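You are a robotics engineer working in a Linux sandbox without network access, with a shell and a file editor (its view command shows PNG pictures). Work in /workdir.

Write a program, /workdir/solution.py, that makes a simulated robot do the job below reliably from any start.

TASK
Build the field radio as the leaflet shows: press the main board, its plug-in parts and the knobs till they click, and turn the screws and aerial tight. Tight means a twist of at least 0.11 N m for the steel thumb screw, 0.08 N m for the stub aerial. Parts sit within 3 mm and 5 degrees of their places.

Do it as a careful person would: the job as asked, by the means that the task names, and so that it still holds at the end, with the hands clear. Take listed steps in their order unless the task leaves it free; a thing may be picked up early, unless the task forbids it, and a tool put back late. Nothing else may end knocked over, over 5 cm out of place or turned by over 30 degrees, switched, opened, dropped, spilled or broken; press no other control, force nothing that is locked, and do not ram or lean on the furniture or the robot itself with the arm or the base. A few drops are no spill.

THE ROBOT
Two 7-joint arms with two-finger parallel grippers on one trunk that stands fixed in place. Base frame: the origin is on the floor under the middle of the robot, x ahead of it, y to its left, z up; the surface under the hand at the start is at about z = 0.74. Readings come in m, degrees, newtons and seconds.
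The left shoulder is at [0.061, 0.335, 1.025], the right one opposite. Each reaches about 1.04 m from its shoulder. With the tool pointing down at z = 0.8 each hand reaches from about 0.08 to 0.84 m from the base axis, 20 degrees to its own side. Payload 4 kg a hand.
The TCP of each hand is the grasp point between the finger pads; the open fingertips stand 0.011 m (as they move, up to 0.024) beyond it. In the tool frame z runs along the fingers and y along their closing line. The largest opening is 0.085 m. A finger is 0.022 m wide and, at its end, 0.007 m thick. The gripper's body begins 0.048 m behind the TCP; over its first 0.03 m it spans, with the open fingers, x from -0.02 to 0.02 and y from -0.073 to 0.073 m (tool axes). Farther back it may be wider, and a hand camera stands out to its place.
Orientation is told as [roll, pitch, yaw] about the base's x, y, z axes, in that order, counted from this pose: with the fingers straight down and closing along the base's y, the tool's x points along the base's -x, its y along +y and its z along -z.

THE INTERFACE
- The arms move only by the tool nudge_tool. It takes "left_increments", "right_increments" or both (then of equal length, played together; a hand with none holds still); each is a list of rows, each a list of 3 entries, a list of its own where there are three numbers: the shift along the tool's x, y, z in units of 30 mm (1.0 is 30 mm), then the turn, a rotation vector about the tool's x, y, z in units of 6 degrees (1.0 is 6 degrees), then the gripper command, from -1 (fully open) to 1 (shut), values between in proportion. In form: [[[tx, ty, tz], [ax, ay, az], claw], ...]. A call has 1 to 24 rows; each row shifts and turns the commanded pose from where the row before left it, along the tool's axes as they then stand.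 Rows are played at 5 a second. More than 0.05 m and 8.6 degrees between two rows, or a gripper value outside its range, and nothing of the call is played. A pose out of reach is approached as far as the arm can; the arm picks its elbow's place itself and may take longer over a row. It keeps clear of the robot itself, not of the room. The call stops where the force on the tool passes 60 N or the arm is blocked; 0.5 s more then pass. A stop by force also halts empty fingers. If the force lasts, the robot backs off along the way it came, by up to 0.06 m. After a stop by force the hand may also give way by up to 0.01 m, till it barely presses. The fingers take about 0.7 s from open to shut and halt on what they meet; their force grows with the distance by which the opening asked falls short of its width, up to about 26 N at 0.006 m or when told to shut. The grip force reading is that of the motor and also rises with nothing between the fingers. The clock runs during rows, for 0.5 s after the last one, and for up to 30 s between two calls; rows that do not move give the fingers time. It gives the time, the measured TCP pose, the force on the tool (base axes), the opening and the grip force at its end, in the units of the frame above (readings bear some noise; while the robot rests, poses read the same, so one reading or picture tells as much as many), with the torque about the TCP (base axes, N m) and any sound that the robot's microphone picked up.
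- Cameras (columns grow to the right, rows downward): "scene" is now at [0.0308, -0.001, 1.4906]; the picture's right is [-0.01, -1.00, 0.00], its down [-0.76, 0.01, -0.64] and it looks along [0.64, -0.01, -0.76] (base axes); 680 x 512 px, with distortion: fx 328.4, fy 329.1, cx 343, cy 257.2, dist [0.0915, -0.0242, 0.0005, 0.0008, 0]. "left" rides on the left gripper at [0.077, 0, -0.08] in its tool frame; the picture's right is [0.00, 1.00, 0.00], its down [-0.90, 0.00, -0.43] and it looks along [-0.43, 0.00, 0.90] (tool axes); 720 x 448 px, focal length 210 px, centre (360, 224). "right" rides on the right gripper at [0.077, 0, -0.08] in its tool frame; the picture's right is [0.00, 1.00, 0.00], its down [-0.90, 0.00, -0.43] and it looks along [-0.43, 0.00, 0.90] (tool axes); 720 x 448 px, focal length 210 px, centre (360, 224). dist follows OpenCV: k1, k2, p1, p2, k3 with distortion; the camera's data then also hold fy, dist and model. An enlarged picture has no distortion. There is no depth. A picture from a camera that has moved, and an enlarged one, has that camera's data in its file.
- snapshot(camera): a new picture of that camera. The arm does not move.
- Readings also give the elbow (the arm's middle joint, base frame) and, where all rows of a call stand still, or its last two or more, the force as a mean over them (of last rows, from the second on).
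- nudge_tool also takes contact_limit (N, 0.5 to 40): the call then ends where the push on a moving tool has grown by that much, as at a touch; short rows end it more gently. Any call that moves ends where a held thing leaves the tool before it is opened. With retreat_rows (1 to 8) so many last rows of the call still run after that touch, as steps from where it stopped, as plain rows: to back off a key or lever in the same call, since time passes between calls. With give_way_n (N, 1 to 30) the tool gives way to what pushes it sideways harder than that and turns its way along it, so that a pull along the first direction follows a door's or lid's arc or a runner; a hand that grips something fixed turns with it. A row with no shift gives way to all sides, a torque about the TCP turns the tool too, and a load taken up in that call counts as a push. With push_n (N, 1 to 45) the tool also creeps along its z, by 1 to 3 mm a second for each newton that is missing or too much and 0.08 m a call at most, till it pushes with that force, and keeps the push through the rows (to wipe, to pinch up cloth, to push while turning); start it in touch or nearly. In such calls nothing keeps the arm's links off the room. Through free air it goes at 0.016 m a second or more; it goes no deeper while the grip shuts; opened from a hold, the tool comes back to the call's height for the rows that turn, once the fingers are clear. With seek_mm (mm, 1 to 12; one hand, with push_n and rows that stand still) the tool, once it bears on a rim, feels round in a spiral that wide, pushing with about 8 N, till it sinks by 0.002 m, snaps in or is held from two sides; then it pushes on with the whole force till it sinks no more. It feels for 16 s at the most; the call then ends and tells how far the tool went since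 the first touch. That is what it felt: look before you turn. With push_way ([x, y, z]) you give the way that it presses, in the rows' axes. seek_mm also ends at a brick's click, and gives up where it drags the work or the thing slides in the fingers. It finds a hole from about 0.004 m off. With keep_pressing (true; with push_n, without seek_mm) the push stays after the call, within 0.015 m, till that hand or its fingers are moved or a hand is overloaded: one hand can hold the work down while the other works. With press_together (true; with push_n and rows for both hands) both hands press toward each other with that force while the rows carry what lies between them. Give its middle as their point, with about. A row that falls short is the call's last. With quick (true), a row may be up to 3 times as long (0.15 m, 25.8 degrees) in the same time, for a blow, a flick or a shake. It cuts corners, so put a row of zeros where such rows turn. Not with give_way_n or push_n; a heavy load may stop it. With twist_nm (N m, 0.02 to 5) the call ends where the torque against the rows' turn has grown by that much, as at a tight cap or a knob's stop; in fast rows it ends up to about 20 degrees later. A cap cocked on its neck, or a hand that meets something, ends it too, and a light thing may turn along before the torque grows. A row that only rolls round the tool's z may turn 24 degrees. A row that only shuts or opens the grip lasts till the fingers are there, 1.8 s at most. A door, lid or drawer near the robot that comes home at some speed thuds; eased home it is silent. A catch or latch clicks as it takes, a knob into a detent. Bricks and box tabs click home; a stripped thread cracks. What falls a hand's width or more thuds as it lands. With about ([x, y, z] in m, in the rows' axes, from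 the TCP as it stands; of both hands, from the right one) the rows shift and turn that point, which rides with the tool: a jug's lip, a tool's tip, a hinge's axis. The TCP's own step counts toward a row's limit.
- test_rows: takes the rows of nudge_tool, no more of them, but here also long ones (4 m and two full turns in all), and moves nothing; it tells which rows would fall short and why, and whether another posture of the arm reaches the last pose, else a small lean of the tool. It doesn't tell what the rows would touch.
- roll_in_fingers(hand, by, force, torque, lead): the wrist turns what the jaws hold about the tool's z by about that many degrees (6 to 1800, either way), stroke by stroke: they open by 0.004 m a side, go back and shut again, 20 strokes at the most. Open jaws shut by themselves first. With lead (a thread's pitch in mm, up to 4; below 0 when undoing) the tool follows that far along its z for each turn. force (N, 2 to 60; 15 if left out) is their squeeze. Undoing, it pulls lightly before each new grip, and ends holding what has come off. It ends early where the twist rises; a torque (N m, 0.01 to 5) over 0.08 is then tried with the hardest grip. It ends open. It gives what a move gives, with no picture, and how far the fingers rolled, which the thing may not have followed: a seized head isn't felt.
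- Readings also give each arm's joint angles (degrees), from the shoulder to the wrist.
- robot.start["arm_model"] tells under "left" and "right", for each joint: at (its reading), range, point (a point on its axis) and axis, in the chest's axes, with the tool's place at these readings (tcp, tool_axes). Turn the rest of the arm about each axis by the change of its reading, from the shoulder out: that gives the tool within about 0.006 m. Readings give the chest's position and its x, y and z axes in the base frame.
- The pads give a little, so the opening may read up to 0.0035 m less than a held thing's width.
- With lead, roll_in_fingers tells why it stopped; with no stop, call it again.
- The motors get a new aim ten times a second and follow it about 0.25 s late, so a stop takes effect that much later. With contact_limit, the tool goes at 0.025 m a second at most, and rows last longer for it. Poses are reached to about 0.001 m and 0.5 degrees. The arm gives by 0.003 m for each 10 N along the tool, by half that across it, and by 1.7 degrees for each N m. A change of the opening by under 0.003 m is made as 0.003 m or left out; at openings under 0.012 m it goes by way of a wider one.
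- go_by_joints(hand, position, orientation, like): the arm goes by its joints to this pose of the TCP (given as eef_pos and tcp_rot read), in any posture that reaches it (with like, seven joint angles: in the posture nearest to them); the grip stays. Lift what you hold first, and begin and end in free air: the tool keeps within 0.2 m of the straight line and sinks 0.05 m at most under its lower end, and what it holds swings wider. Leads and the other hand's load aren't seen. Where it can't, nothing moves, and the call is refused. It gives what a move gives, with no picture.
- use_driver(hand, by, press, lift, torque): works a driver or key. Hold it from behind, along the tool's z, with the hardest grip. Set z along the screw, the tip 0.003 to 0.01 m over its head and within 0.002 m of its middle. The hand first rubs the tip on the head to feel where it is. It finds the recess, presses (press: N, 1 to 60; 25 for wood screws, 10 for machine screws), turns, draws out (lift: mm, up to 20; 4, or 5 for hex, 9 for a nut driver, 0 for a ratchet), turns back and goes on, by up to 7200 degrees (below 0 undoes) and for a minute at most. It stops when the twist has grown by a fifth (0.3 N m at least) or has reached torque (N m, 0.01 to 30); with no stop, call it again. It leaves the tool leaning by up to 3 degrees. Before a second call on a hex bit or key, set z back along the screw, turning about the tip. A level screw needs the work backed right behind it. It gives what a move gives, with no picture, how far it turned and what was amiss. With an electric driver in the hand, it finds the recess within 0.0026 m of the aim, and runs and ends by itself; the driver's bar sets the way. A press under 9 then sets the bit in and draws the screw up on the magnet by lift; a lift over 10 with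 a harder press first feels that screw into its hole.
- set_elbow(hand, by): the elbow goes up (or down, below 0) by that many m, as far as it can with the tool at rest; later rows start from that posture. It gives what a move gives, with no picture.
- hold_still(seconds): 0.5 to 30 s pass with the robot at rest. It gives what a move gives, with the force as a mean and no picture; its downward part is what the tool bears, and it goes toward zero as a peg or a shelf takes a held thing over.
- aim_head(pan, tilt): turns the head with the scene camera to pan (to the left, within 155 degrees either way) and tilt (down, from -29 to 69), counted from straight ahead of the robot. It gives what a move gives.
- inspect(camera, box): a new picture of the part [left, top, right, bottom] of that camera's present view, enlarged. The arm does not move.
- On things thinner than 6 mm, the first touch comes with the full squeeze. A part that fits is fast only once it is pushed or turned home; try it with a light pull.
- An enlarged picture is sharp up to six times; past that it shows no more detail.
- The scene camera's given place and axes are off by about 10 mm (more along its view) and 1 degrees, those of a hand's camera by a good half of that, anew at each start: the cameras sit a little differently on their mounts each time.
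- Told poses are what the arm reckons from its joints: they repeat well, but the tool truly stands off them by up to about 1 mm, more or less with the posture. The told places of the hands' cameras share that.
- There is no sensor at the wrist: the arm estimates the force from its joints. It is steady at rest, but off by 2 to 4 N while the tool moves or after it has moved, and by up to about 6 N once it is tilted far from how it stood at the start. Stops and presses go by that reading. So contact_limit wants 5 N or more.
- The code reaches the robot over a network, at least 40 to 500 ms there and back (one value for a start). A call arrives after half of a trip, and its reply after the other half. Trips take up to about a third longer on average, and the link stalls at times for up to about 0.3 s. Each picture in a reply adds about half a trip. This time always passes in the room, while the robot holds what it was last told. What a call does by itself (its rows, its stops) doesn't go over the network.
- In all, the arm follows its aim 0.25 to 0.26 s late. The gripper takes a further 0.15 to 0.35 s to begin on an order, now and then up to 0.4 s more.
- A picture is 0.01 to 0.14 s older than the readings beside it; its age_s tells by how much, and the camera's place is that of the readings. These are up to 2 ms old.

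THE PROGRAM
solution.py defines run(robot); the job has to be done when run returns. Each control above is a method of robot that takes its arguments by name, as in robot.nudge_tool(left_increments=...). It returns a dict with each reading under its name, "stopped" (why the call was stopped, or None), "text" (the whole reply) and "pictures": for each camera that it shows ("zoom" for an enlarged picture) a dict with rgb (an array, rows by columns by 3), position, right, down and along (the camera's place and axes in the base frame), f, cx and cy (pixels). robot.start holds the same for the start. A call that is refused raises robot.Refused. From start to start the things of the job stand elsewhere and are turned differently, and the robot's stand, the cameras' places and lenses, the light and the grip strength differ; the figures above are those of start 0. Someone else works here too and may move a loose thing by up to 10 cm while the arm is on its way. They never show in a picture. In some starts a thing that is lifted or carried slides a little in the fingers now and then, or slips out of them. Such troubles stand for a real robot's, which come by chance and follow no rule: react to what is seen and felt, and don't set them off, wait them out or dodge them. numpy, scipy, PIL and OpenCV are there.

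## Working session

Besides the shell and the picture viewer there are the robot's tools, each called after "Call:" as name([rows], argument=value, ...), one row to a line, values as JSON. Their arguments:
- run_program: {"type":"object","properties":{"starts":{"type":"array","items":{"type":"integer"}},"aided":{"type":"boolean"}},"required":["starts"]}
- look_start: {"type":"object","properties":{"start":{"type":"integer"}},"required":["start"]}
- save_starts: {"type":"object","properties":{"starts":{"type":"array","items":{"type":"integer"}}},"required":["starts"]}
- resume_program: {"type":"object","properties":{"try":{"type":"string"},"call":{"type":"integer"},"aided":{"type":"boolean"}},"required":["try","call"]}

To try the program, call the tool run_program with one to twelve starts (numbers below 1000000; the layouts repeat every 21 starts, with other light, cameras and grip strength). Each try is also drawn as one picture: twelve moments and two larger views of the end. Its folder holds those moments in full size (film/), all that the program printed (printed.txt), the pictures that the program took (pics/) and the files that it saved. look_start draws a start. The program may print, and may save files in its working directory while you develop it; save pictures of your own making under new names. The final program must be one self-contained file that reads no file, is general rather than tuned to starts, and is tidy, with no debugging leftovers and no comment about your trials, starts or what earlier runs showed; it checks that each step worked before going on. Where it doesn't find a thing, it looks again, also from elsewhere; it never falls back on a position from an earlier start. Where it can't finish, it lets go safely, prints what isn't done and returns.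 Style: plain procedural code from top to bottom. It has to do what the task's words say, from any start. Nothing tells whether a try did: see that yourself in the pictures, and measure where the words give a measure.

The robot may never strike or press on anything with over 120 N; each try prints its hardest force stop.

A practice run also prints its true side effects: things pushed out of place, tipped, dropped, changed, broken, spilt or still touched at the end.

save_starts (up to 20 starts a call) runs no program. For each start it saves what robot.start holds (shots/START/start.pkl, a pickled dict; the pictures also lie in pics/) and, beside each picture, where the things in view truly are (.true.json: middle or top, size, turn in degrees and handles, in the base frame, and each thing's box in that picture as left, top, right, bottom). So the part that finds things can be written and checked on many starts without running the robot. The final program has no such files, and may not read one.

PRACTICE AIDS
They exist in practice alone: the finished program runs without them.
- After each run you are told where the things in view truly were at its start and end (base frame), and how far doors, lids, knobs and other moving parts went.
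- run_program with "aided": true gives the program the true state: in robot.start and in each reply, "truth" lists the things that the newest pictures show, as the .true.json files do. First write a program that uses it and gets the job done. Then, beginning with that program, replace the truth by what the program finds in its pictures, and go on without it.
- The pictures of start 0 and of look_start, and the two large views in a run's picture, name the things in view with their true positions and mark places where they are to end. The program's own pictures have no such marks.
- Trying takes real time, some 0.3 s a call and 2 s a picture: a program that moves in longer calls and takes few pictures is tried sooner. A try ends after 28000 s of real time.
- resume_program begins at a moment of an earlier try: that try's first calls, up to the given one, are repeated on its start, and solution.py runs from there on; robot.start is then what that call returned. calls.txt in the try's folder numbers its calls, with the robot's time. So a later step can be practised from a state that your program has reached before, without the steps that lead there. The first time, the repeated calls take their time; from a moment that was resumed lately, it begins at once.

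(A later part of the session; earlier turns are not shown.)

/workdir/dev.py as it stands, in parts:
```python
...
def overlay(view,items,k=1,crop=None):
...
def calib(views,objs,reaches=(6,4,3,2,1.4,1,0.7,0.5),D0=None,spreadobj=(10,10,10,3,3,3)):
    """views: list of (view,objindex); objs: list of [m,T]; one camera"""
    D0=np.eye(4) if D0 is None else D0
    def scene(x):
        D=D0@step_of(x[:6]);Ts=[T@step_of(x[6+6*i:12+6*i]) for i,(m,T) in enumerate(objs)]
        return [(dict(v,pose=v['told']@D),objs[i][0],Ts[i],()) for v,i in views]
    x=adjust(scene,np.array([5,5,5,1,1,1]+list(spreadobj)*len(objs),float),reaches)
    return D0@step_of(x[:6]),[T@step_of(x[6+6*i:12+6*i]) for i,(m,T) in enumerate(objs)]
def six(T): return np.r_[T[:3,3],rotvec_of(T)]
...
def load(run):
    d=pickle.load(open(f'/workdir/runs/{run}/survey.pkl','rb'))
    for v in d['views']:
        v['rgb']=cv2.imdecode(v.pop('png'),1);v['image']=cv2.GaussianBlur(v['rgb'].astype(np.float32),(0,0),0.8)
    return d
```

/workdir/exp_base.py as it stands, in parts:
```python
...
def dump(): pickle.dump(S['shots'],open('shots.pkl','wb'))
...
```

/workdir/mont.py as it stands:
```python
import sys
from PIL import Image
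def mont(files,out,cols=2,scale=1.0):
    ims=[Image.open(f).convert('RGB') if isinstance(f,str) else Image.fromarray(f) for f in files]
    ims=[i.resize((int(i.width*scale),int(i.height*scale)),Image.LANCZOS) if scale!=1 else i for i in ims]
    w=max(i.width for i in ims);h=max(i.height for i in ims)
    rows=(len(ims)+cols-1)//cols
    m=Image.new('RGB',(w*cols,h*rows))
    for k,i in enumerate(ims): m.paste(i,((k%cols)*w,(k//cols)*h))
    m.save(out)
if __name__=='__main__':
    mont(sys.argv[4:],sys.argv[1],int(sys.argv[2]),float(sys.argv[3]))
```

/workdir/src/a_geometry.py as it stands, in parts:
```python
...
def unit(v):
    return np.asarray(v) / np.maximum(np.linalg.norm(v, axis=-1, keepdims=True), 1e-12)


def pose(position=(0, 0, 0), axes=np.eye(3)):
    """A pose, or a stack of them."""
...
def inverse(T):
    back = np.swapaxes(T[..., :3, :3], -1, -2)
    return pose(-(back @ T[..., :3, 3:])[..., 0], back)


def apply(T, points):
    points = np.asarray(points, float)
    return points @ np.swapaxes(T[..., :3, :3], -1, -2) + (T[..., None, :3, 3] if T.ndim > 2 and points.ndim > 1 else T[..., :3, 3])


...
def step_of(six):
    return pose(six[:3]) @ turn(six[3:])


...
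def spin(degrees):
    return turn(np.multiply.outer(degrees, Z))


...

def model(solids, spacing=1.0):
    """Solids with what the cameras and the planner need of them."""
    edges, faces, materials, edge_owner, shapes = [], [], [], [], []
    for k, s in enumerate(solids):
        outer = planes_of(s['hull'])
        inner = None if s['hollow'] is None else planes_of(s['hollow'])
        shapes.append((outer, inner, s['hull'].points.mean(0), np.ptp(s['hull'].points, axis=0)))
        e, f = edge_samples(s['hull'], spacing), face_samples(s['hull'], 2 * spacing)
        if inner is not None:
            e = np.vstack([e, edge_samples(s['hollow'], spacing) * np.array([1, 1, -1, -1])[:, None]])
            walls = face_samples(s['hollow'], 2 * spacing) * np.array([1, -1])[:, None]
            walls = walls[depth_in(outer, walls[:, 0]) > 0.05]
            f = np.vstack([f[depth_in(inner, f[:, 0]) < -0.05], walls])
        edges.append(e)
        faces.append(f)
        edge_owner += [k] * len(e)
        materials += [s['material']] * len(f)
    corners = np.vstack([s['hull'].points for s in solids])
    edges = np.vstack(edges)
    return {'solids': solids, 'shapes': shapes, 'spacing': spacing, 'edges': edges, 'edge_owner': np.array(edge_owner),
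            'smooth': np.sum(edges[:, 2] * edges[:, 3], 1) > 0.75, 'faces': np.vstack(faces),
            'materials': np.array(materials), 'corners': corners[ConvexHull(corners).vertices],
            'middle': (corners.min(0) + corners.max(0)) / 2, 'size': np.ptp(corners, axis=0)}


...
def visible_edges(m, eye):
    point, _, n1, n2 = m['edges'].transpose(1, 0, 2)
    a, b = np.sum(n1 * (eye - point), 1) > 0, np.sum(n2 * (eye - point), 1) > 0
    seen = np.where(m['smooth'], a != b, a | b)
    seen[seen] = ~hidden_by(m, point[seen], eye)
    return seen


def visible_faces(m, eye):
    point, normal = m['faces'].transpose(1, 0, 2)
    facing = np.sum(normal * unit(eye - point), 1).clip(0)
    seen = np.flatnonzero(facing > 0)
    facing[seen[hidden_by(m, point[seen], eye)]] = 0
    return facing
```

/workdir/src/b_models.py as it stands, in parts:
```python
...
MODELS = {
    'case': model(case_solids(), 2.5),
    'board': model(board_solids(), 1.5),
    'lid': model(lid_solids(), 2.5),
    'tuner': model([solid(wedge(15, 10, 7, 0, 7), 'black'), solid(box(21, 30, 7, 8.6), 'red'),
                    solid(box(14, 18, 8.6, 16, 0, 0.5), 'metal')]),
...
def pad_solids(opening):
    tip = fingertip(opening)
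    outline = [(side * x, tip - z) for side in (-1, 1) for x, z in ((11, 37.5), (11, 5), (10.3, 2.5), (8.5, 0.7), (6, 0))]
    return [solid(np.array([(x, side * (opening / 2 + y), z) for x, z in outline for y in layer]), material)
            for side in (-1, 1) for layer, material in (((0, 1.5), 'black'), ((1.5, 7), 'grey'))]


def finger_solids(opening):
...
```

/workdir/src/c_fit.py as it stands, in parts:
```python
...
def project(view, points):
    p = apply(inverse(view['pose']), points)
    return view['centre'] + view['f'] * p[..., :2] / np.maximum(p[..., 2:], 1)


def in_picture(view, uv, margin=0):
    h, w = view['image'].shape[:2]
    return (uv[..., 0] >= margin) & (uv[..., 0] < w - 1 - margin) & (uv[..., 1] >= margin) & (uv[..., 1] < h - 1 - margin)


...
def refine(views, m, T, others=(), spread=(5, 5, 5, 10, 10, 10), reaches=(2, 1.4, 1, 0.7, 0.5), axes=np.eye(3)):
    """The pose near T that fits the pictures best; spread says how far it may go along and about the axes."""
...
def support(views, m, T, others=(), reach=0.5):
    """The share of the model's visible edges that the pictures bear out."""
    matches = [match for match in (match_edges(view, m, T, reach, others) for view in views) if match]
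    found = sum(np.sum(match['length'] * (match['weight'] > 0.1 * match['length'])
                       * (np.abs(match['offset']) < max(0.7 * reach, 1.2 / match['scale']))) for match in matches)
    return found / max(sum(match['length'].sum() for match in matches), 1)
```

View /workdir/v/a.png

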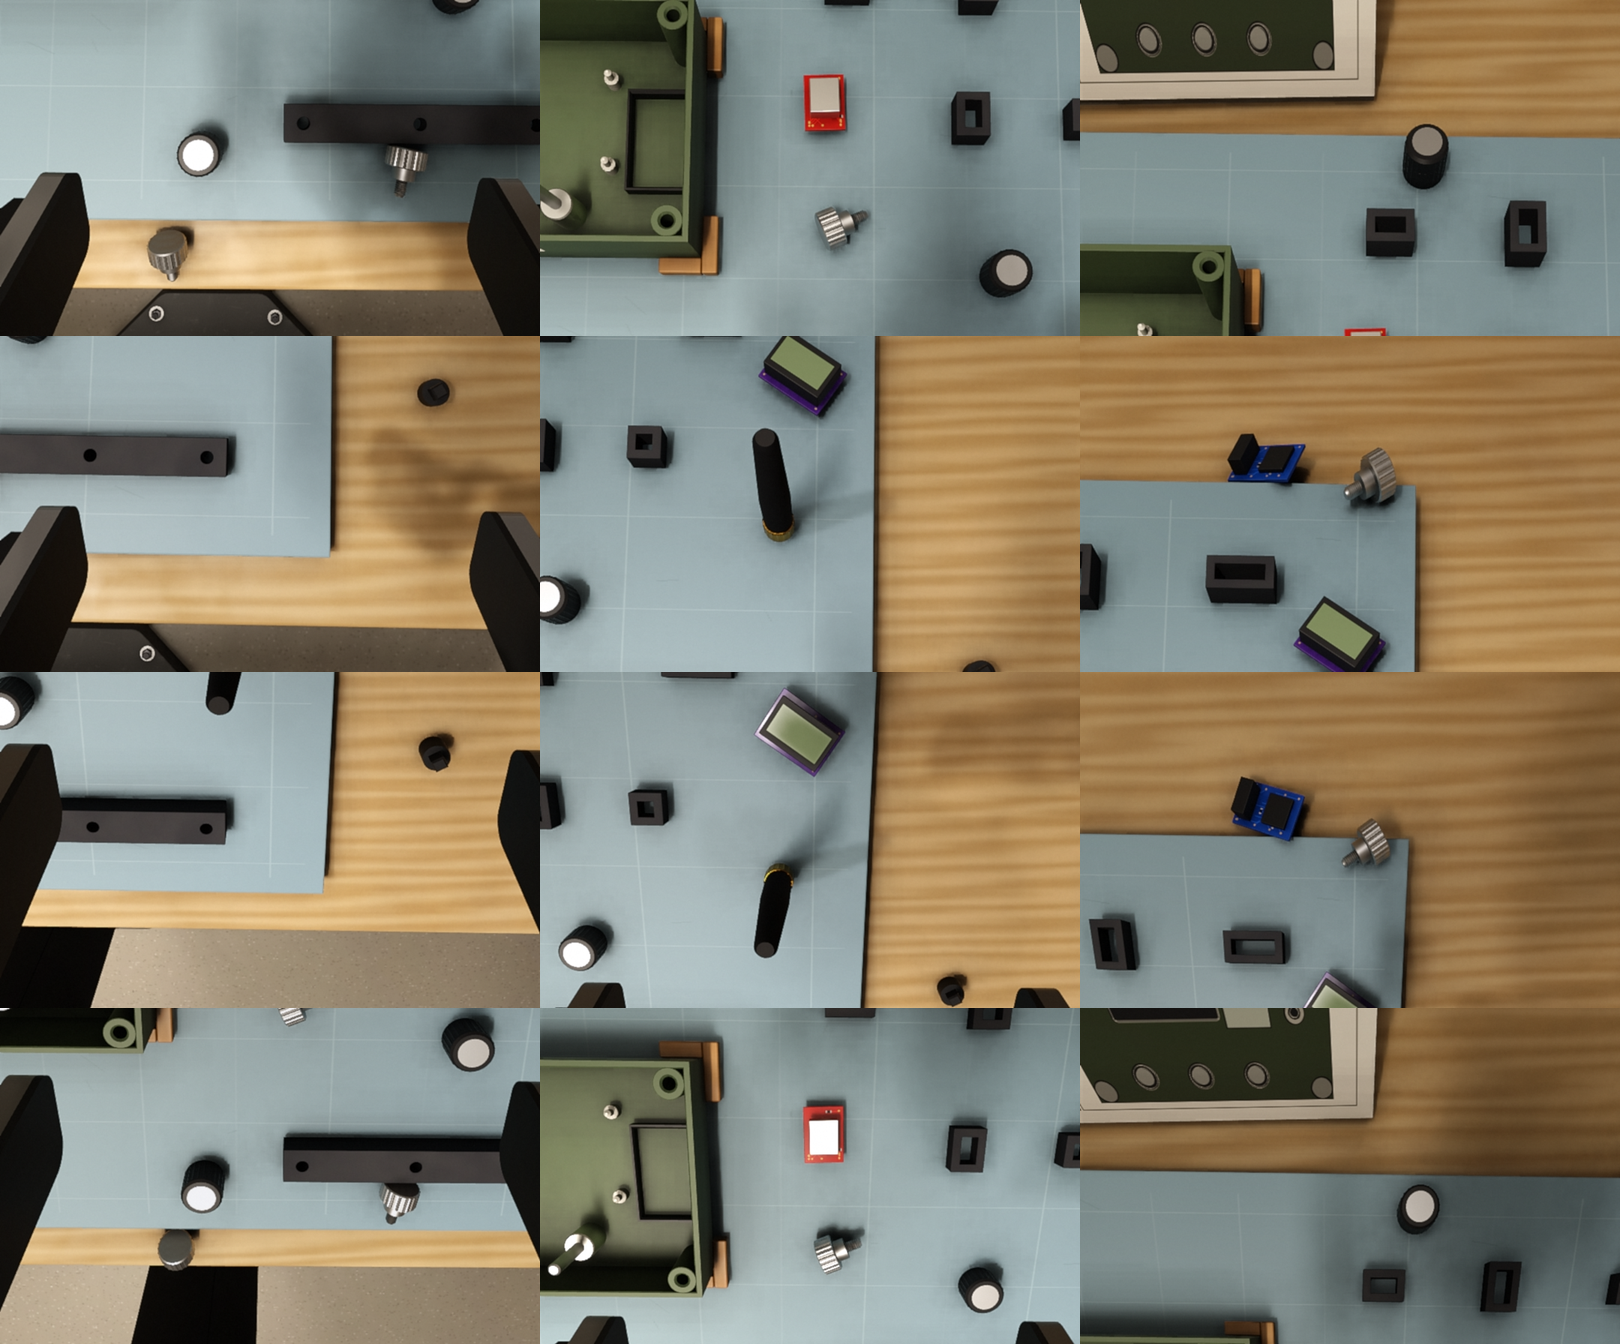

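```bash
cd /workdir && cat > t7.py <<'E'
from dev import *
import time,os
RUNS=sorted([os.path.basename(os.path.dirname(f)) for f in glob.glob('runs/011_*/survey.pkl')])+['010_start0','010_start2','010_start11']
out={}
for r in RUNS:
    d=load(r);C=pose(d['C'])@spin(-90)
    res={}
    for h in ('left','right'):
        t=time.time()
        vs=[v for v in d['views'] if v['hand']==h and v['tag'] in('case','survey') and in_picture(v,project(v,apply(C,MODELS['case']['edges'][:,0]))).mean()>0.3]
        D,(T,)=calib([(v,0) for v in vs],[[MODELS['case'],C]],reaches=(9,7,5,4,3,2,1.4,1,0.7,0.5))
        vv=[dict(v,pose=v['told']@D) for v in vs]
        res[h]=(D,T)
        print(r,h,len(vs),six(D),six(inverse(C)@T),round(support(vv,MODELS['case'],T),2),round(time.time()-t,1))
    out[r]=res
pickle.dump(out,open('cal.pkl','wb'))
E
python t7.py
```

```text
011_start1 left 4 [ 3.99  0.91 -6.81 -0.02 -0.45 -0.32] [ 0.89  0.3  -0.45  0.28  0.39  0.05] 0.74 0.6
011_start1 right 4 [ 2.54 -0.16  4.88 -0.07  0.22 -0.72] [-0.52  0.2  -0.17  0.02 -0.04 -0.04] 0.76 0.5
011_start10 left 6 [-0.44 -5.06  6.65  0.15  0.21  0.45] [-0.55 -0.83  0.68  0.26 -0.03 -0.02] 0.74 0.8
011_start10 right 2 [ 0.79 -2.45 -0.89  0.07  0.11  0.04] [ 1.07  1.6   1.4   0.35 -0.03 -0.26] 0.73 0.3
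011_start12 left 4 [-2.93 -0.08  2.42  0.68 -0.04  0.93] [ 0.66 -0.77 -5.95  0.25 -0.12 -1.16] 0.38 0.6
011_start12 right 4 [ 2.83  6.06 -7.98  0.09 -0.08  0.06] [-0.73  0.52  0.28 -0.04 -0.01  0.01] 0.79 0.5
011_start13 left 4 [ 2.53 -2.14  8.96 -0.24 -0.26  0.7 ] [ 0.95  1.08  1.34 -0.03  0.15 -0.47] 0.63 0.6
011_start13 right 4 [-1.86  1.8  -7.    0.29  0.23 -0.07] [ 0.6  -1.65  0.51  0.35  0.02 -0.09] 0.77 0.5
011_start14 left 4 [ 1.   -0.63 -1.3  -0.88 -0.56 -0.11] [ 0.32  0.4  -0.41 -0.67  0.2  -0.47] 0.59 0.6
011_start14 right 4 [ 3.17  0.78 -3.63 -0.15 -0.28  0.2 ] [ 2.12 -1.02  1.78  0.1   0.11 -0.02] 0.69 0.5
011_start3 left 4 [-0.65  2.18 -7.08 -0.77  1.07  0.34] [-0.22 -1.14  5.16  0.92 -0.03  0.43] 0.39 0.6
011_start3 right 4 [-3.83  2.14 -3.65 -0.34  0.44 -0.21] [-0.67  1.69 -1.37 -0.82  0.58  0.35] 0.31 0.5
011_start4 left 4 [ 1.81  1.52 -5.68 -0.53 -0.05 -0.12] [ 0.99 -0.57 -0.19  0.27  0.04 -0.22] 0.76 0.6
011_start4 right 4 [-3.11 -2.1  -0.88  0.17  0.22 -0.75] [ 0.25  2.15  0.25  0.4  -0.08  0.07] 0.73 0.5
011_start5 left 4 [ 5.06 -0.15 -7.1   0.07  0.22  0.15] [-0.51  0.09  0.3   0.27 -0.15 -0.05] 0.79 0.5
011_start5 right 4 [-0.    0.38 -8.47 -0.21 -0.41 -0.05] [ 1.02 -0.47 -0.02  0.31 -0.05 -0.1 ] 0.77 0.4
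011_start6 left 4 [-0.68 -0.07 -3.57  0.14 -0.29  0.3 ] [ 0.8  -1.63  0.72 -0.18 -0.07 -0.09] 0.41 0.6
011_start6 right 4 [ 0.69  5.53 -2.5   0.41 -1.43  1.63] [ 0.93  2.    7.63  0.78 -0.41 -1.11] 0.44 0.5
011_start7 left 4 [-3.38  3.17 -7.01 -0.27  0.4   0.17] [-0.23  0.76  1.    0.39 -0.12  0.08] 0.78 0.6
011_start7 right 4 [ 0.61  4.69 -3.43  0.55 -1.02  0.68] [-0.94  1.39  2.85  3.37  0.24 -1.39] 0.34 0.5
011_start8 left 4 [-0.74  4.6   0.8   0.48  0.62  0.19] [-0.05  1.26  6.04  0.91 -0.06  0.15] 0.44 0.6
011_start8 right 4 [-0.91 -1.78  0.49 -0.25  0.94 -0.65] [-0.26 -0.62 -1.03  0.06 -0.15  0.14] 0.66 0.5
011_start9 left 4 [ 1.72 -0.92 -6.83 -0.97 -1.63  0.23] [ 0.07 -0.37 -0.35 -0.51  0.81 -0.27] 0.54 0.6
011_start9 right 4 [-4.93 -1.17 -4.9   0.14  0.88  0.71] [ 0.85  1.95 -5.97  0.38  0.7  -0.06] 0.52 0.5
010_start0 left 4 [-3.18 -3.85 -0.79  0.18  0.08 -0.61] [-1.24  0.04  0.84  0.14  0.23  0.01] 0.71 0.6
010_start0 right 4 [ 1.41 -1.31 -3.02 -0.27 -0.24 -0.44] [ 0.64 -0.89  0.37  0.27  0.3   0.04] 0.77 0.5
010_start2 left 6 [-3.17 -6.3  -5.59 -0.73  0.76  0.14] [-0.6  -0.8   1.75  0.05 -0.06  0.07] 0.74 0.8
010_start2 right 2 [ 3.53 -1.6  -0.53 -0.9   0.14 -0.06] [-2.46  0.21  0.28 -0.49  0.18  0.18] 0.31 0.3
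010_start11 left 6 [ 4.3   1.57  3.92  0.04 -0.65 -0.31] [-0.01 -0.11  0.69 -0.07 -0.09  0.  ] 0.76 0.7
010_start11 right 2 [ 2.33 -0.71  0.05 -0.32 -0.32 -0.24] [ 1.94  0.66  1.05  0.58 -0.06  0.14] 0.39 0.3
```

```bash
cd /workdir && cat > src/d_search.py <<'E'


# ---------------------------------------------------------------- searching pictures for models

def sphere(count):
    z = 1 - (2 * np.arange(count) + 1) / count
    a = np.arange(count) * np.pi * (3 - np.sqrt(5))
    return np.c_[np.sqrt(1 - z ** 2) * np.cos(a), np.sqrt(1 - z ** 2) * np.sin(a), z]


SIGHTS = sphere(300)
BINS = 8
PAD = 96


def grid(*axes):
    return np.stack(np.meshgrid(*axes, indexing='ij'), -1).reshape(-1, len(axes)).astype(float)


def span(half, step):
    return step * np.arange(-round(half / step), round(half / step) + 1)


def spread_over(weights, count):
    return np.searchsorted(np.cumsum(weights), (np.arange(count) + 0.5) / count * np.sum(weights))


def aspect(m, sight):
    """A sample of the edges and faces that a model shows from one side."""
    if sight not in m['aspects']:
        eye = m['middle'] + 270 * SIGHTS[sight]
        lengths = visible_edges(m, eye) * m['spacing'] * np.linalg.norm(np.cross(m['edges'][:, 1], SIGHTS[sight]), axis=1)
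        areas = visible_faces(m, eye) * (2 * m['spacing']) ** 2
        count = int(np.clip(2 * m['size'].max(), 64, 300))
        i, j = spread_over(lengths, count), spread_over(areas, 48)
        m['aspects'][sight] = (m['edges'][i, :2], lengths.sum() / count, m['faces'][j, 0],
                               np.array([MATERIALS.index(name) for name in m['materials'][j]]), areas.sum() / 48)
    return m['aspects'][sight]


def gripper_mask(view):
    """The pixels that the hand's own fingers cover."""
    mask = np.zeros(view['rgb'].shape[:2], np.uint8)
    for s in pad_solids(view['opening']) + finger_solids(view['opening']):
        outline = cv2.convexHull(project(view, apply(view['tool'], s['hull'].points)).round().astype(np.int32))
        cv2.fillConvexPoly(mask, outline, 1)
        cv2.polylines(mask, [outline], True, 1, int(view['f'] / 25) + 1)
    return mask > 0


def edge_maps(image):
    """How clear an edge runs through each pixel, for each of some directions."""
    gx, gy = (cv2.Sobel(image, -1, *d, scale=1 / 8) for d in ((1, 0), (0, 1)))
    across = [np.linalg.norm(gy * np.float32(np.cos(a)) - gx * np.float32(np.sin(a)), axis=2) for a in np.arange(BINS) * np.pi / BINS]
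    contrast = (np.array(across) - np.roll(across, BINS // 2, 0)).clip(0) / (image.mean(2) + 30)
    return contrast ** 2 / (contrast ** 2 + 0.05 ** 2)


def evidence(view, slack):
    """Padded maps of what speaks for an edge or a material, within some slack (mm), and their pixels per picture pixel."""
    if slack not in view['maps']:
        zoom = min(1.0, (2.0 if slack < 1 else 1.0) / view['scale'])
        image = cv2.resize(view['rgb'], None, fx=zoom, fy=zoom, interpolation=cv2.INTER_AREA).astype(np.float32)
        width = 2 * round(slack * view['scale'] * zoom) + 1
        disc = cv2.getStructuringElement(cv2.MORPH_ELLIPSE, (width, width))
        edges = [cv2.dilate(e, disc) for e in edge_maps(cv2.GaussianBlur(image, (0, 0), 0.6))]
        edges = [e - 0.25 - 0.5 * cv2.blur(e, (3 * width + 8,) * 2) for e in edges]
        maps = np.concatenate([edges, colour_maps(view, image)])
        maps[:, cv2.resize(gripper_mask(view).astype(np.uint8), image.shape[1::-1]) > 0] = 0
        view['maps'][slack] = np.pad(maps.astype(np.float16), ((0, 0), (PAD, PAD), (PAD, PAD))), zoom
    return view['maps'][slack]


def scores(views, m, poses, offsets=np.zeros((1, 3)), slack=0.5):
    """How well each of the poses, moved by each of the offsets, accounts for the pictures."""
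    total = np.zeros((len(poses), len(offsets)), np.float32)
    middle = apply(poses, m['middle']).mean(0)
    for view in views:
        maps, zoom = evidence(view, slack)
        _, h, w = maps.shape
        sights = (unit(apply(inverse(poses), view['pose'][:3, 3]) - m['middle']) @ SIGHTS.T).argmax(1)
        edges, length, faces, materials, area = map(np.array, zip(*(aspect(m, sight) for sight in sights)))
        starts = project(view, apply(poses, edges[:, :, 0]))
        along = project(view, apply(poses, edges[:, :, 0] + edges[:, :, 1])) - starts
        layers = np.c_[np.round(np.arctan2(along[..., 1], along[..., 0]) / np.pi * BINS).astype(int) % BINS, BINS + materials]
        uv = (np.concatenate([starts, project(view, apply(poses, faces))], 1) + 0.5) * zoom + PAD
        uv = uv.clip(PAD / 2, np.array([w, h]) - PAD / 2 - 1).astype(int)
        cells = (layers * h + uv[..., 1]) * w + uv[..., 0]
        weights = np.c_[np.outer(length, np.ones(edges.shape[1])), np.outer(area / 25, np.ones(faces.shape[1]))].astype(np.float32)
        moves = np.round((project(view, middle + offsets) - project(view, middle)) * zoom).clip(-PAD / 2, PAD / 2).astype(int)
        steps, which = np.unique(moves @ (1, w), return_inverse=True)
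        flat = maps.ravel()
        total += np.stack([np.einsum('ij,ij->i', flat[cells + step].astype(np.float32), weights) for step in steps], 1)[:, which]
    return total
E
python - <<'E'
import re
s=open('/workdir/src/a_geometry.py').read()
s=s.replace("'middle': (corners.min(0) + corners.max(0)) / 2, 'size': np.ptp(corners, axis=0)}","'middle': (corners.min(0) + corners.max(0)) / 2, 'size': np.ptp(corners, axis=0), 'aspects': {}}")
open('/workdir/src/a_geometry.py','w').write(s)
E
cat >> dev.py <<'E'
def prep(d):
    for v in d['views']:
        v['maps']={}
        ray=v['pose'][:3,:3]@np.r_[(np.array(v['rgb'].shape[1::-1])/2-v['centre'])/v['f'],1]
        v['scale']=v['f']/((760-v['pose'][2,3])/ray[2]) if v['tag']!='pads' else v['f']/110
    return d
import os
RUNS=['010_start0']+sorted([os.path.basename(os.path.dirname(f)) for f in glob.glob('/workdir/runs/011_*/survey.pkl')],key=lambda r:int(r[9:]))+['010_start2','010_start11']
E
cat > t7.py <<'E'
from dev import *
import dev,time,os
dev.MATERIALS=sorted({n for m in MODELS.values() for n in m['materials']})
dev.colour_maps=lambda v,im:np.zeros((len(dev.MATERIALS),)+im.shape[:2])
out={};m=MODELS['case']
for r in RUNS:
    d=prep(load(r));C=pose(d['C'])@spin(-90)
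    res={}
    for h in ('left','right'):
        t=time.time()
        vs=[v for v in d['views'] if v['hand']==h and v['tag'] in('case','survey') and in_picture(v,project(v,apply(C,MODELS['case']['edges'][:,0]))).mean()>0.3]
        cs=[v for v in vs if v['tag']=='case'];Ts=[]
        for v in cs:
            P=pose(grid([0],[0],span(15,5)))[:,None]@C@spin(span(2,1));P=P.reshape(-1,4,4);off=grid(span(20,2),span(20,2),[0])
            s=scores([v],m,P,off,1.5);i,j=np.unravel_index(s.argmax(),s.shape)
            Ts.append(refine([v],m,pose(off[j])@P[i],spread=(5,5,8,3,3,3),reaches=(3,2,1.4,1,0.7)))
        pts=m['corners']
        from scipy.optimize import least_squares
        def f(x):
            D=step_of(x[:6]);T=Ts[0]@step_of(x[6:])
            return np.concatenate([(apply(v['told']@D@inverse(v['told'])@Tv,pts)-apply(T,pts)).ravel()/3 for v,Tv in zip(cs,Ts)]+[x[:6]/[5,5,5,.7,.7,.7],(T[2,:2])*300])
        x=least_squares(f,np.zeros(12)).x
        D,(T,)=calib([(v,0) for v in cs],[[m,Ts[0]@step_of(x[6:])]],reaches=(2,1.4,1),D0=step_of(x[:6]))
        D,(T,)=calib([(v,0) for v in vs],[[m,T]],reaches=(2,1.4,1,0.7,0.5),D0=D)
        vv=[dict(v,pose=v['told']@D) for v in vs]
        res[h]=(D,T)
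        print(r,h,len(vs),six(D),six(inverse(C)@T),[round(support([v],m,T),2) for v,T in zip(cs,Ts)],round(support(vv,m,T),2),round(time.time()-t,1))
    out[r]=res
pickle.dump(out,open('cal.pkl','wb'))
E
python t7.py | sed 's/np.float64//g'
```

```text
010_start0 left 4 [-5.16 -5.63 -1.38 -0.16  0.37  0.26] [ 0.43 -0.11 -1.3   0.33 -0.77 -0.89] [(0.4), (0.7)] 0.43 0.7
010_start0 right 4 [ 1.67 -0.86 -2.55 -0.12 -0.3  -0.42] [ 0.63 -0.87 -0.04  0.01  0.28  0.02] [(0.76), (0.82)] 0.76 0.6
011_start1 left 4 [ 4.48 -1.04 -2.44  0.   -0.54 -0.16] [ 0.94  0.3  -5.55  0.07  0.55 -0.02] [(0.76), (0.56)] 0.67 0.6
011_start1 right 4 [ 3.01  0.13  3.82 -0.17  0.02 -0.44] [-0.2   0.38  1.    0.   -0.1  -0.42] [(0.62), (0.82)] 0.73 0.6
011_start3 left 4 [ 4.72  2.51  3.08 -0.14  0.15  1.04] [-0.65 -1.19 -3.03 -0.28 -0.06 -0.04] [(0.42), (0.76)] 0.69 0.6
011_start3 right 4 [-5.49  3.46  1.15 -0.12 -0.33  0.17] [ -0.73   4.81 -12.66   0.16   0.    -0.37] [(0.8), (0.79)] 0.64 0.6
011_start4 left 4 [ 3.11 -4.06 -0.19 -0.98 -0.4   0.79] [ 1.99 -0.62 -7.14  0.08  0.62 -1.21] [(0.61), (0.76)] 0.57 0.6
011_start4 right 4 [-0.72 -3.26  0.33  0.03 -0.09 -0.11] [-1.66  4.14 -6.4   0.37  0.09 -0.65] [(0.5), (0.47)] 0.43 0.6
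011_start5 left 4 [ 5.45 -2.32 -2.22  0.05  0.13  0.32] [-0.51  0.14 -5.5  -0.16 -0.03 -0.24] [(0.56), (0.77)] 0.74 0.6
011_start5 right 4 [ 0.79 -2.25 -2.09 -0.29 -0.57 -0.43] [ 0.28  1.37 -6.55  0.34 -0.15  0.18] [(0.41), (0.81)] 0.71 0.6
011_start6 left 4 [-0.76 -7.16 -1.05  0.98 -0.62  0.22] [  0.91  -1.78 -10.9   -0.19  -0.76  -0.21] [(0.35), (0.43)] 0.36 0.6
011_start6 right 4 [-8.14  5.54  3.02  0.05  0.21  0.29] [ 0.82 -0.17  9.05  0.57 -0.28  0.9 ] [(0.55), (0.44)] 0.48 0.6
011_start7 left 4 [-2.38 -0.56 -0.34 -0.44  0.12  0.55] [-0.3   0.69 -6.7  -0.01  0.02 -0.35] [(0.79), (0.78)] 0.71 0.6
011_start7 right 4 [-6.5  -5.36 -0.26 -0.19 -0.86  0.38] [  1.35   0.86 -10.73  -0.64   0.26  -1.1 ] [(0.59), (0.49)] 0.47 0.5
011_start8 left 4 [ 1.55  5.21  1.83 -0.08  0.33 -0.94] [ 0.34  1.    9.85 -0.2  -0.18  1.28] [(0.82), (0.77)] 0.71 0.6
011_start8 right 4 [ 0.93  1.23 -4.24 -0.06  0.7  -0.16] [-0.33 -0.16 -0.75  0.12  0.06 -0.34] [(0.45), (0.76)] 0.45 0.6
011_start9 left 4 [-3.85  1.56 -1.05 -0.12 -0.84  0.49] [-1.22 -0.59 -5.22 -0.07  0.12 -0.51] [(0.8), (0.56)] 0.73 0.6
011_start9 right 4 [-3.98 -4.28 -4.1  -0.27  0.65  0.41] [  0.15   1.93 -13.36   0.31  -0.22   0.05] [(0.49), (0.46)] 0.45 0.6
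011_start10 left 6 [ 0.66 -3.23 -0.99  0.08 -0.1  -0.  ] [ 0.81 -0.85  8.37  0.26  0.03  0.28] [(0.51), (0.81)] 0.47 0.7
011_start10 right 2 [-1.86 -3.72 -1.12  0.05  0.9  -1.23] [ 1.55  2.09  0.47  0.96 -0.52  1.04] [(0.39), (0.8)] 0.7 0.5
011_start12 left 4 [-5.62 -7.36 -2.75  0.46  0.26  0.27] [  0.63  -2.64 -13.71  -0.64  -0.04  -0.42] [(0.49), (0.46)] 0.39 0.6
011_start12 right 4 [ 2.95  2.56  0.32 -0.   -0.05 -0.48] [-1.66  2.99 -8.29  0.2  -0.12  0.48] [(0.43), (0.84)] 0.71 0.6
011_start13 left 4 [ 1.98  3.8   6.74  0.56 -0.11  0.16] [ 0.34  1.    5.43 -0.13 -0.12  0.06] [(0.81), (0.8)] 0.73 0.6
011_start13 right 4 [-0.87 -1.14  0.96  0.22 -0.18  0.6 ] [-0.33  0.51 -7.61  0.08  0.06 -0.83] [(0.79), (0.47)] 0.7 0.6
011_start14 left 4 [-0.41  3.79 -0.05 -0.13 -0.3  -0.4 ] [-0.36  0.24 -0.19  0.13 -0.08 -0.11] [(0.84), (0.79)] 0.8 0.5
011_start14 right 4 [ 3.22  0.74 -3.57 -0.15 -0.29  0.19] [ 2.11 -1.01  1.72  0.1   0.1  -0.03] [(0.72), (0.74)] 0.69 0.5
010_start2 left 6 [ 5.32 -9.36 -5.43 -0.93 -1.26 -1.06] [-1.04 -0.47 -8.31 -0.47 -0.8   0.33] [(0.37), (0.4)] 0.35 0.7
010_start2 right 2 [ 3.95  5.98  1.89 -0.63 -0.04  0.11] [ 2.96  0.4   4.99  0.03 -0.28 -0.25] [(0.53), (0.8)] 0.78 0.4
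010_start11 left 6 [ 4.27  1.57  3.92  0.04 -0.64 -0.31] [-0.01 -0.14  0.69 -0.12 -0.12  0.01] [(0.79), (0.79)] 0.76 0.7
010_start11 right 2 [-0.77  9.51  3.72 -0.12  0.64 -0.75] [ 7.84 -2.74 12.21  0.37 -0.21  1.04] [(0.51), (0.26)] 0.42 0.5
```

```bash
cd /workdir && cat > t8.py <<'E'
from dev import *
import dev,time,os
dev.MATERIALS=sorted({n for m in MODELS.values() for n in m['materials']})
dev.colour_maps=lambda v,im:np.zeros((len(dev.MATERIALS),)+im.shape[:2])
m=MODELS['case'];ims=[]
d=prep(load('011_start6'));C=pose(d['C'])@spin(-90)
for v in [v for v in d['views'] if v['tag']=='case'][:2]:
    P=pose(grid([0],[0],span(15,5)))[:,None]@C@spin(span(2,1));P=P.reshape(-1,4,4);off=grid(span(20,2),span(20,2),[0])
    s=scores([v],m,P,off,1.5);i,j=np.unravel_index(s.argmax(),s.shape)
    T=pose(off[j])@P[i];T2=refine([v],m,T,spread=(5,5,8,3,3,3),reaches=(3,2,1.4,1,0.7))
    print(s.max(),six(inverse(C)@T),six(inverse(C)@T2),v['scale'])
    ims+=[overlay(v,[(m,T)]),overlay(v,[(m,T2)])]
mont(ims,'v/a.png',2)
E
python t8.py
```

```text
1316.301 [ 12.   0. -10.   0.   0.   0.] [11.58 -0.8  -9.77 -1.64 -1.46 -0.18] 1.8562590522989169
1304.3752 [-10.  -4. -10.   0.   0.   0.] [-9.63 -5.07 -7.19 -0.29 -0.11  0.31] 1.8514777737178456
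```

View /workdir/v/a.png

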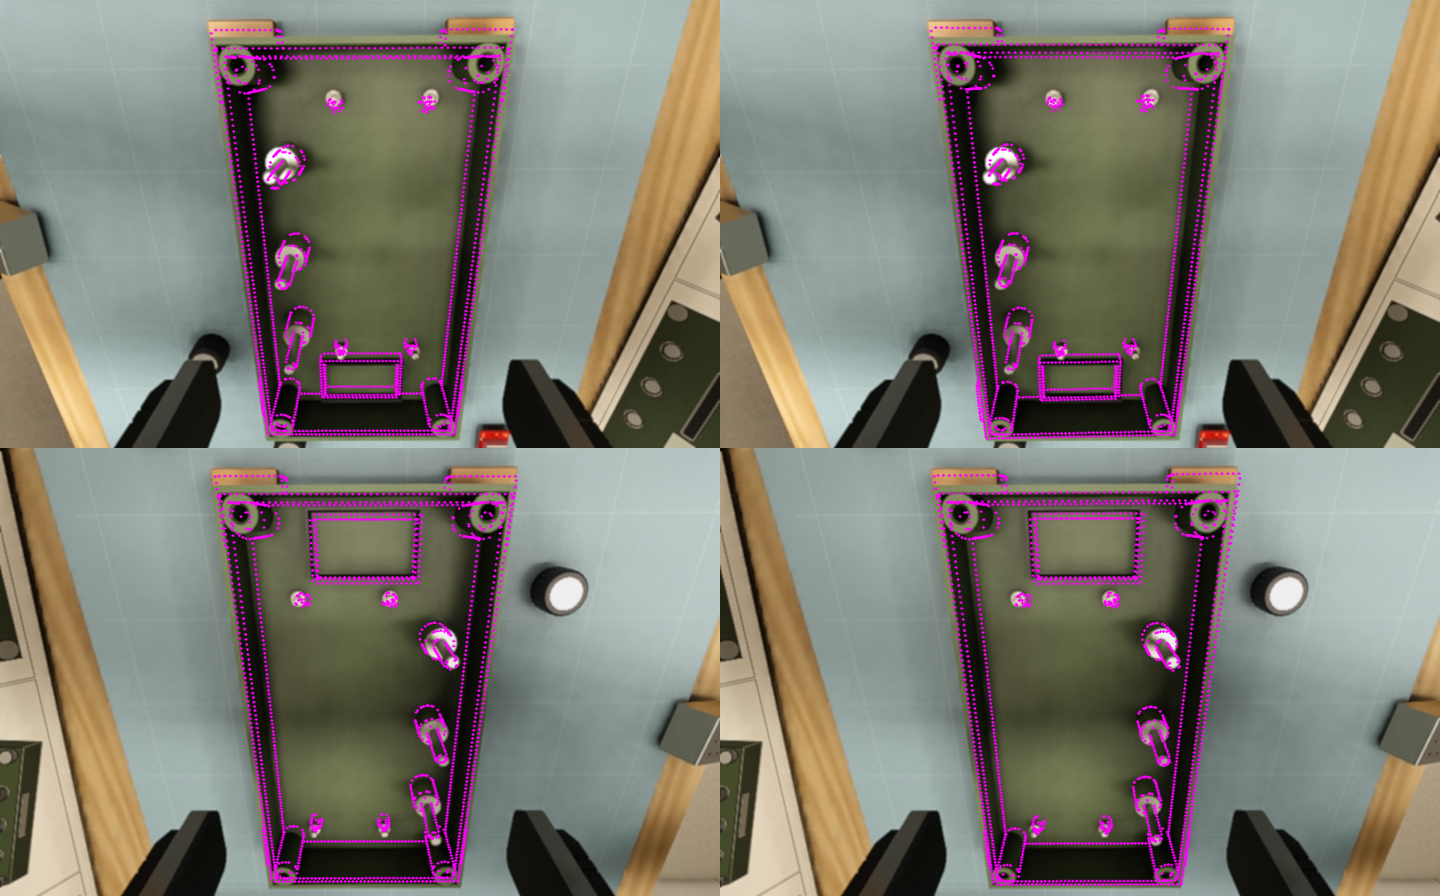

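```bash
cd /workdir && cat >> src/d_search.py <<'E'


def apart(m, A, poses):
    """How far a model's corners lie apart at two poses, on average; a round model may be turned about its axis."""
    points = m['corners'][::1 + len(m['corners']) // 12] * ((0, 0, 1) if m['round'] else 1)
    return np.linalg.norm(apply(poses, points) - apply(A, points), axis=-1).mean(-1)


def best_of(views, m, poses, offsets, slack, count, distinct):
    """The best few poses of a search, no two of them alike."""
    table = scores(views, m, poses, offsets, slack)
    i, j = np.unravel_index(np.argsort(-table, axis=None)[:60 * count], table.shape)
    found, kept = pose(offsets[j]) @ poses[i], []
    while len(found) and len(kept) < count:
        kept.append(found[0])
        found = found[apart(m, found[0], found) > distinct]
    return np.array(kept)


def polish(views, m, poses, spread, others=()):
    """Fits the model from each of the poses; gives the best fit and its score."""
    fits = np.array([refine(views, m, T, others, spread, (1.6, 1, 0.6)) for T in poses])
    merit = scores(views, m, fits)[:, 0]
    return fits[merit.argmax()], merit.max()
E
python - <<'E'
s=open('/workdir/src/a_geometry.py').read()
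s=s.replace("def model(solids, spacing=1.0):","def model(solids, spacing=1.0, is_round=False):").replace("'aspects': {}}","'round': is_round, 'aspects': {}}")
open('/workdir/src/a_geometry.py','w').write(s)
s=open('/workdir/t7.py').read()
a=s.index("            P=pose(grid");b=s.index("        pts=m['corners']")
s=s[:a]+"""            P=pose(grid([0],[0],span(18,3)))[:,None]@C@spin(span(2,1));P=P.reshape(-1,4,4);off=grid(span(21,1.5),span(21,1.5),[0])
            Ts.append(polish([v],m,best_of([v],m,P,off,1,10,3),(3,3,5,2,2,2))[0])
"""+s[b:]
s=s.replace("(T[2,:2])*300]","(T[2,:2])*300,[(T[2,3]-752)/1]]")
open('/workdir/t7.py','w').write(s)
E
python t7.py | sed 's/np.float64//g'
```

```text
010_start0 left 4 [-3.22 -3.87 -0.81  0.17  0.09 -0.62] [-1.24  0.04  0.87  0.15  0.23  0.02] [(0.71), (0.7)] 0.71 1.6
010_start0 right 4 [ 1.44 -1.33 -3.02 -0.28 -0.25 -0.45] [ 0.64 -0.89  0.36  0.28  0.29  0.04] [(0.62), (0.81)] 0.77 1.6
011_start1 left 4 [ 3.96  0.98 -6.88 -0.01 -0.44 -0.33] [ 0.89  0.31 -0.39  0.29  0.4   0.06] [(0.76), (0.73)] 0.74 1.4
011_start1 right 4 [ 3.1   0.23  3.96 -0.13 -0.01 -0.44] [-0.2   0.39  0.87 -0.04 -0.11 -0.42] [(0.77), (0.81)] 0.72 1.4
011_start3 left 4 [ 4.52  3.83 -0.38 -0.17  0.2   0.96] [-0.67 -1.26  0.86  0.09 -0.09  0.04] [(0.77), (0.68)] 0.76 1.4
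011_start3 right 4 [ -7.27   8.48 -11.6    0.     0.17   0.17] [ 0.67  1.23  0.29  0.2   0.05 -0.18] [(0.8), (0.79)] 0.75 1.5
011_start4 left 4 [ 1.81  1.55 -5.7  -0.53 -0.05 -0.12] [ 1.   -0.57 -0.17  0.28  0.04 -0.22] [(0.78), (0.74)] 0.76 1.5
011_start4 right 4 [-0.71 -3.73  2.12  0.04 -0.48 -0.23] [-0.03  3.   -2.8   0.4   0.11 -0.68] [(0.79), (0.79)] 0.64 1.4
011_start5 left 4 [ 5.11 -0.12 -7.12  0.07  0.2   0.15] [-0.52  0.09  0.32  0.28 -0.13 -0.06] [(0.84), (0.68)] 0.79 1.5
011_start5 right 4 [ 0.09  0.3  -8.55 -0.24 -0.43 -0.05] [ 1.01 -0.51  0.03  0.27 -0.04 -0.1 ] [(0.8), (0.82)] 0.77 1.4
011_start6 left 4 [-0.46 -4.6  -5.21  0.37 -0.35  0.52] [ 0.58 -1.53 -0.    0.23 -0.1  -0.31] [(0.8), (0.77)] 0.75 1.4
011_start6 right 4 [-7.51  0.84  9.89  0.16  0.01  0.67] [ 0.54  0.9   0.55  0.44 -0.32  0.42] [(0.5), (0.44)] 0.53 1.3
011_start7 left 4 [-3.43  3.21 -7.07 -0.27  0.42  0.16] [-0.23  0.76  1.05  0.4  -0.12  0.09] [(0.78), (0.79)] 0.77 1.3
011_start7 right 4 [-5.87 -0.87 -4.39  0.09 -0.65 -0.27] [ 0.69 -1.05 -1.91  0.17 -0.03 -0.51] [(0.82), (0.78)] 0.71 1.5
011_start8 left 4 [ 3.8   0.56 10.78 -0.21 -0.29  0.35] [ 0.29  1.06  0.21  0.29 -0.1  -0.16] [(0.82), (0.78)] 0.79 1.6
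011_start8 right 4 [ 1.12 -1.39 -0.28 -0.24  0.27  0.23] [-0.09 -0.88 -0.16  0.02 -0.01 -0.93] [(0.68), (0.78)] 0.61 1.5
011_start9 left 4 [-4.62  3.98 -5.41 -0.04 -0.64  0.25] [-1.28 -0.46 -0.18  0.1   0.21 -0.21] [(0.8), (0.78)] 0.76 1.5
011_start9 right 4 [ -4.56  -1.45 -11.39  -0.15   0.6    0.47] [ 0.43 -0.52 -0.33 -0.03 -0.17  0.01] [(0.76), (0.76)] 0.7 1.4
011_start10 left 6 [-0.54 -5.04  6.64  0.15  0.23  0.44] [-0.54 -0.81  0.69  0.32 -0.05 -0.  ] [(0.79), (0.76)] 0.74 1.5
011_start10 right 2 [ 0.58 -3.    0.27  0.09  0.18  0.24] [ 0.28  1.99  0.24  0.36  0.17 -0.36] [(0.68), (0.8)] 0.77 1.2
011_start12 left 4 [-4.77 -0.65 -9.5   0.67  0.07 -0.3 ] [ 0.79 -0.85 -0.08  0.16 -0.09  0.06] [(0.83), (0.8)] 0.8 1.4
011_start12 right 4 [ 2.92  6.14 -7.98  0.11 -0.11  0.06] [-0.73  0.52  0.29 -0.05 -0.03 -0.01] [(0.68), (0.84)] 0.79 1.3
011_start13 left 4 [ 2.82  0.97 11.18  0.36 -0.35  0.38] [ 0.37  1.13  0.41  0.36 -0.08 -0.18] [(0.79), (0.79)] 0.78 1.3
011_start13 right 4 [-1.85  1.78 -7.05  0.28  0.22 -0.06] [ 0.61 -1.66  0.54  0.34  0.01 -0.1 ] [(0.78), (0.81)] 0.77 1.3
011_start14 left 4 [-0.4   3.82 -0.07 -0.12 -0.31 -0.4 ] [-0.36  0.24 -0.17  0.14 -0.08 -0.11] [(0.84), (0.79)] 0.8 1.4
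011_start14 right 4 [ 3.24  0.76 -3.62 -0.16 -0.29  0.2 ] [ 2.12 -1.02  1.77  0.1   0.1  -0.03] [(0.74), (0.72)] 0.69 1.5
010_start2 left 6 [-2.86 -6.36 -5.58 -0.75  0.68  0.1 ] [-0.6  -0.8   1.72  0.07 -0.11  0.07] [(0.84), (0.77)] 0.74 1.6
010_start2 right 2 [ 3.78  3.36  6.74 -0.9   0.    0.19] [ 2.21  2.01 -0.47  0.2  -0.05 -0.31] [(0.58), (0.71)] 0.77 1.3
010_start11 left 6 [ 4.29  1.54  3.94  0.04 -0.65 -0.31] [-0.01 -0.13  0.67 -0.11 -0.1   0.  ] [(0.79), (0.81)] 0.76 1.6
010_start11 right 2 [ 0.73  2.39  8.75 -0.2   0.26  0.1 ] [1.6  0.37 0.54 0.27 0.01 0.2 ] [(0.74), (0.56)] 0.79 1.4
```

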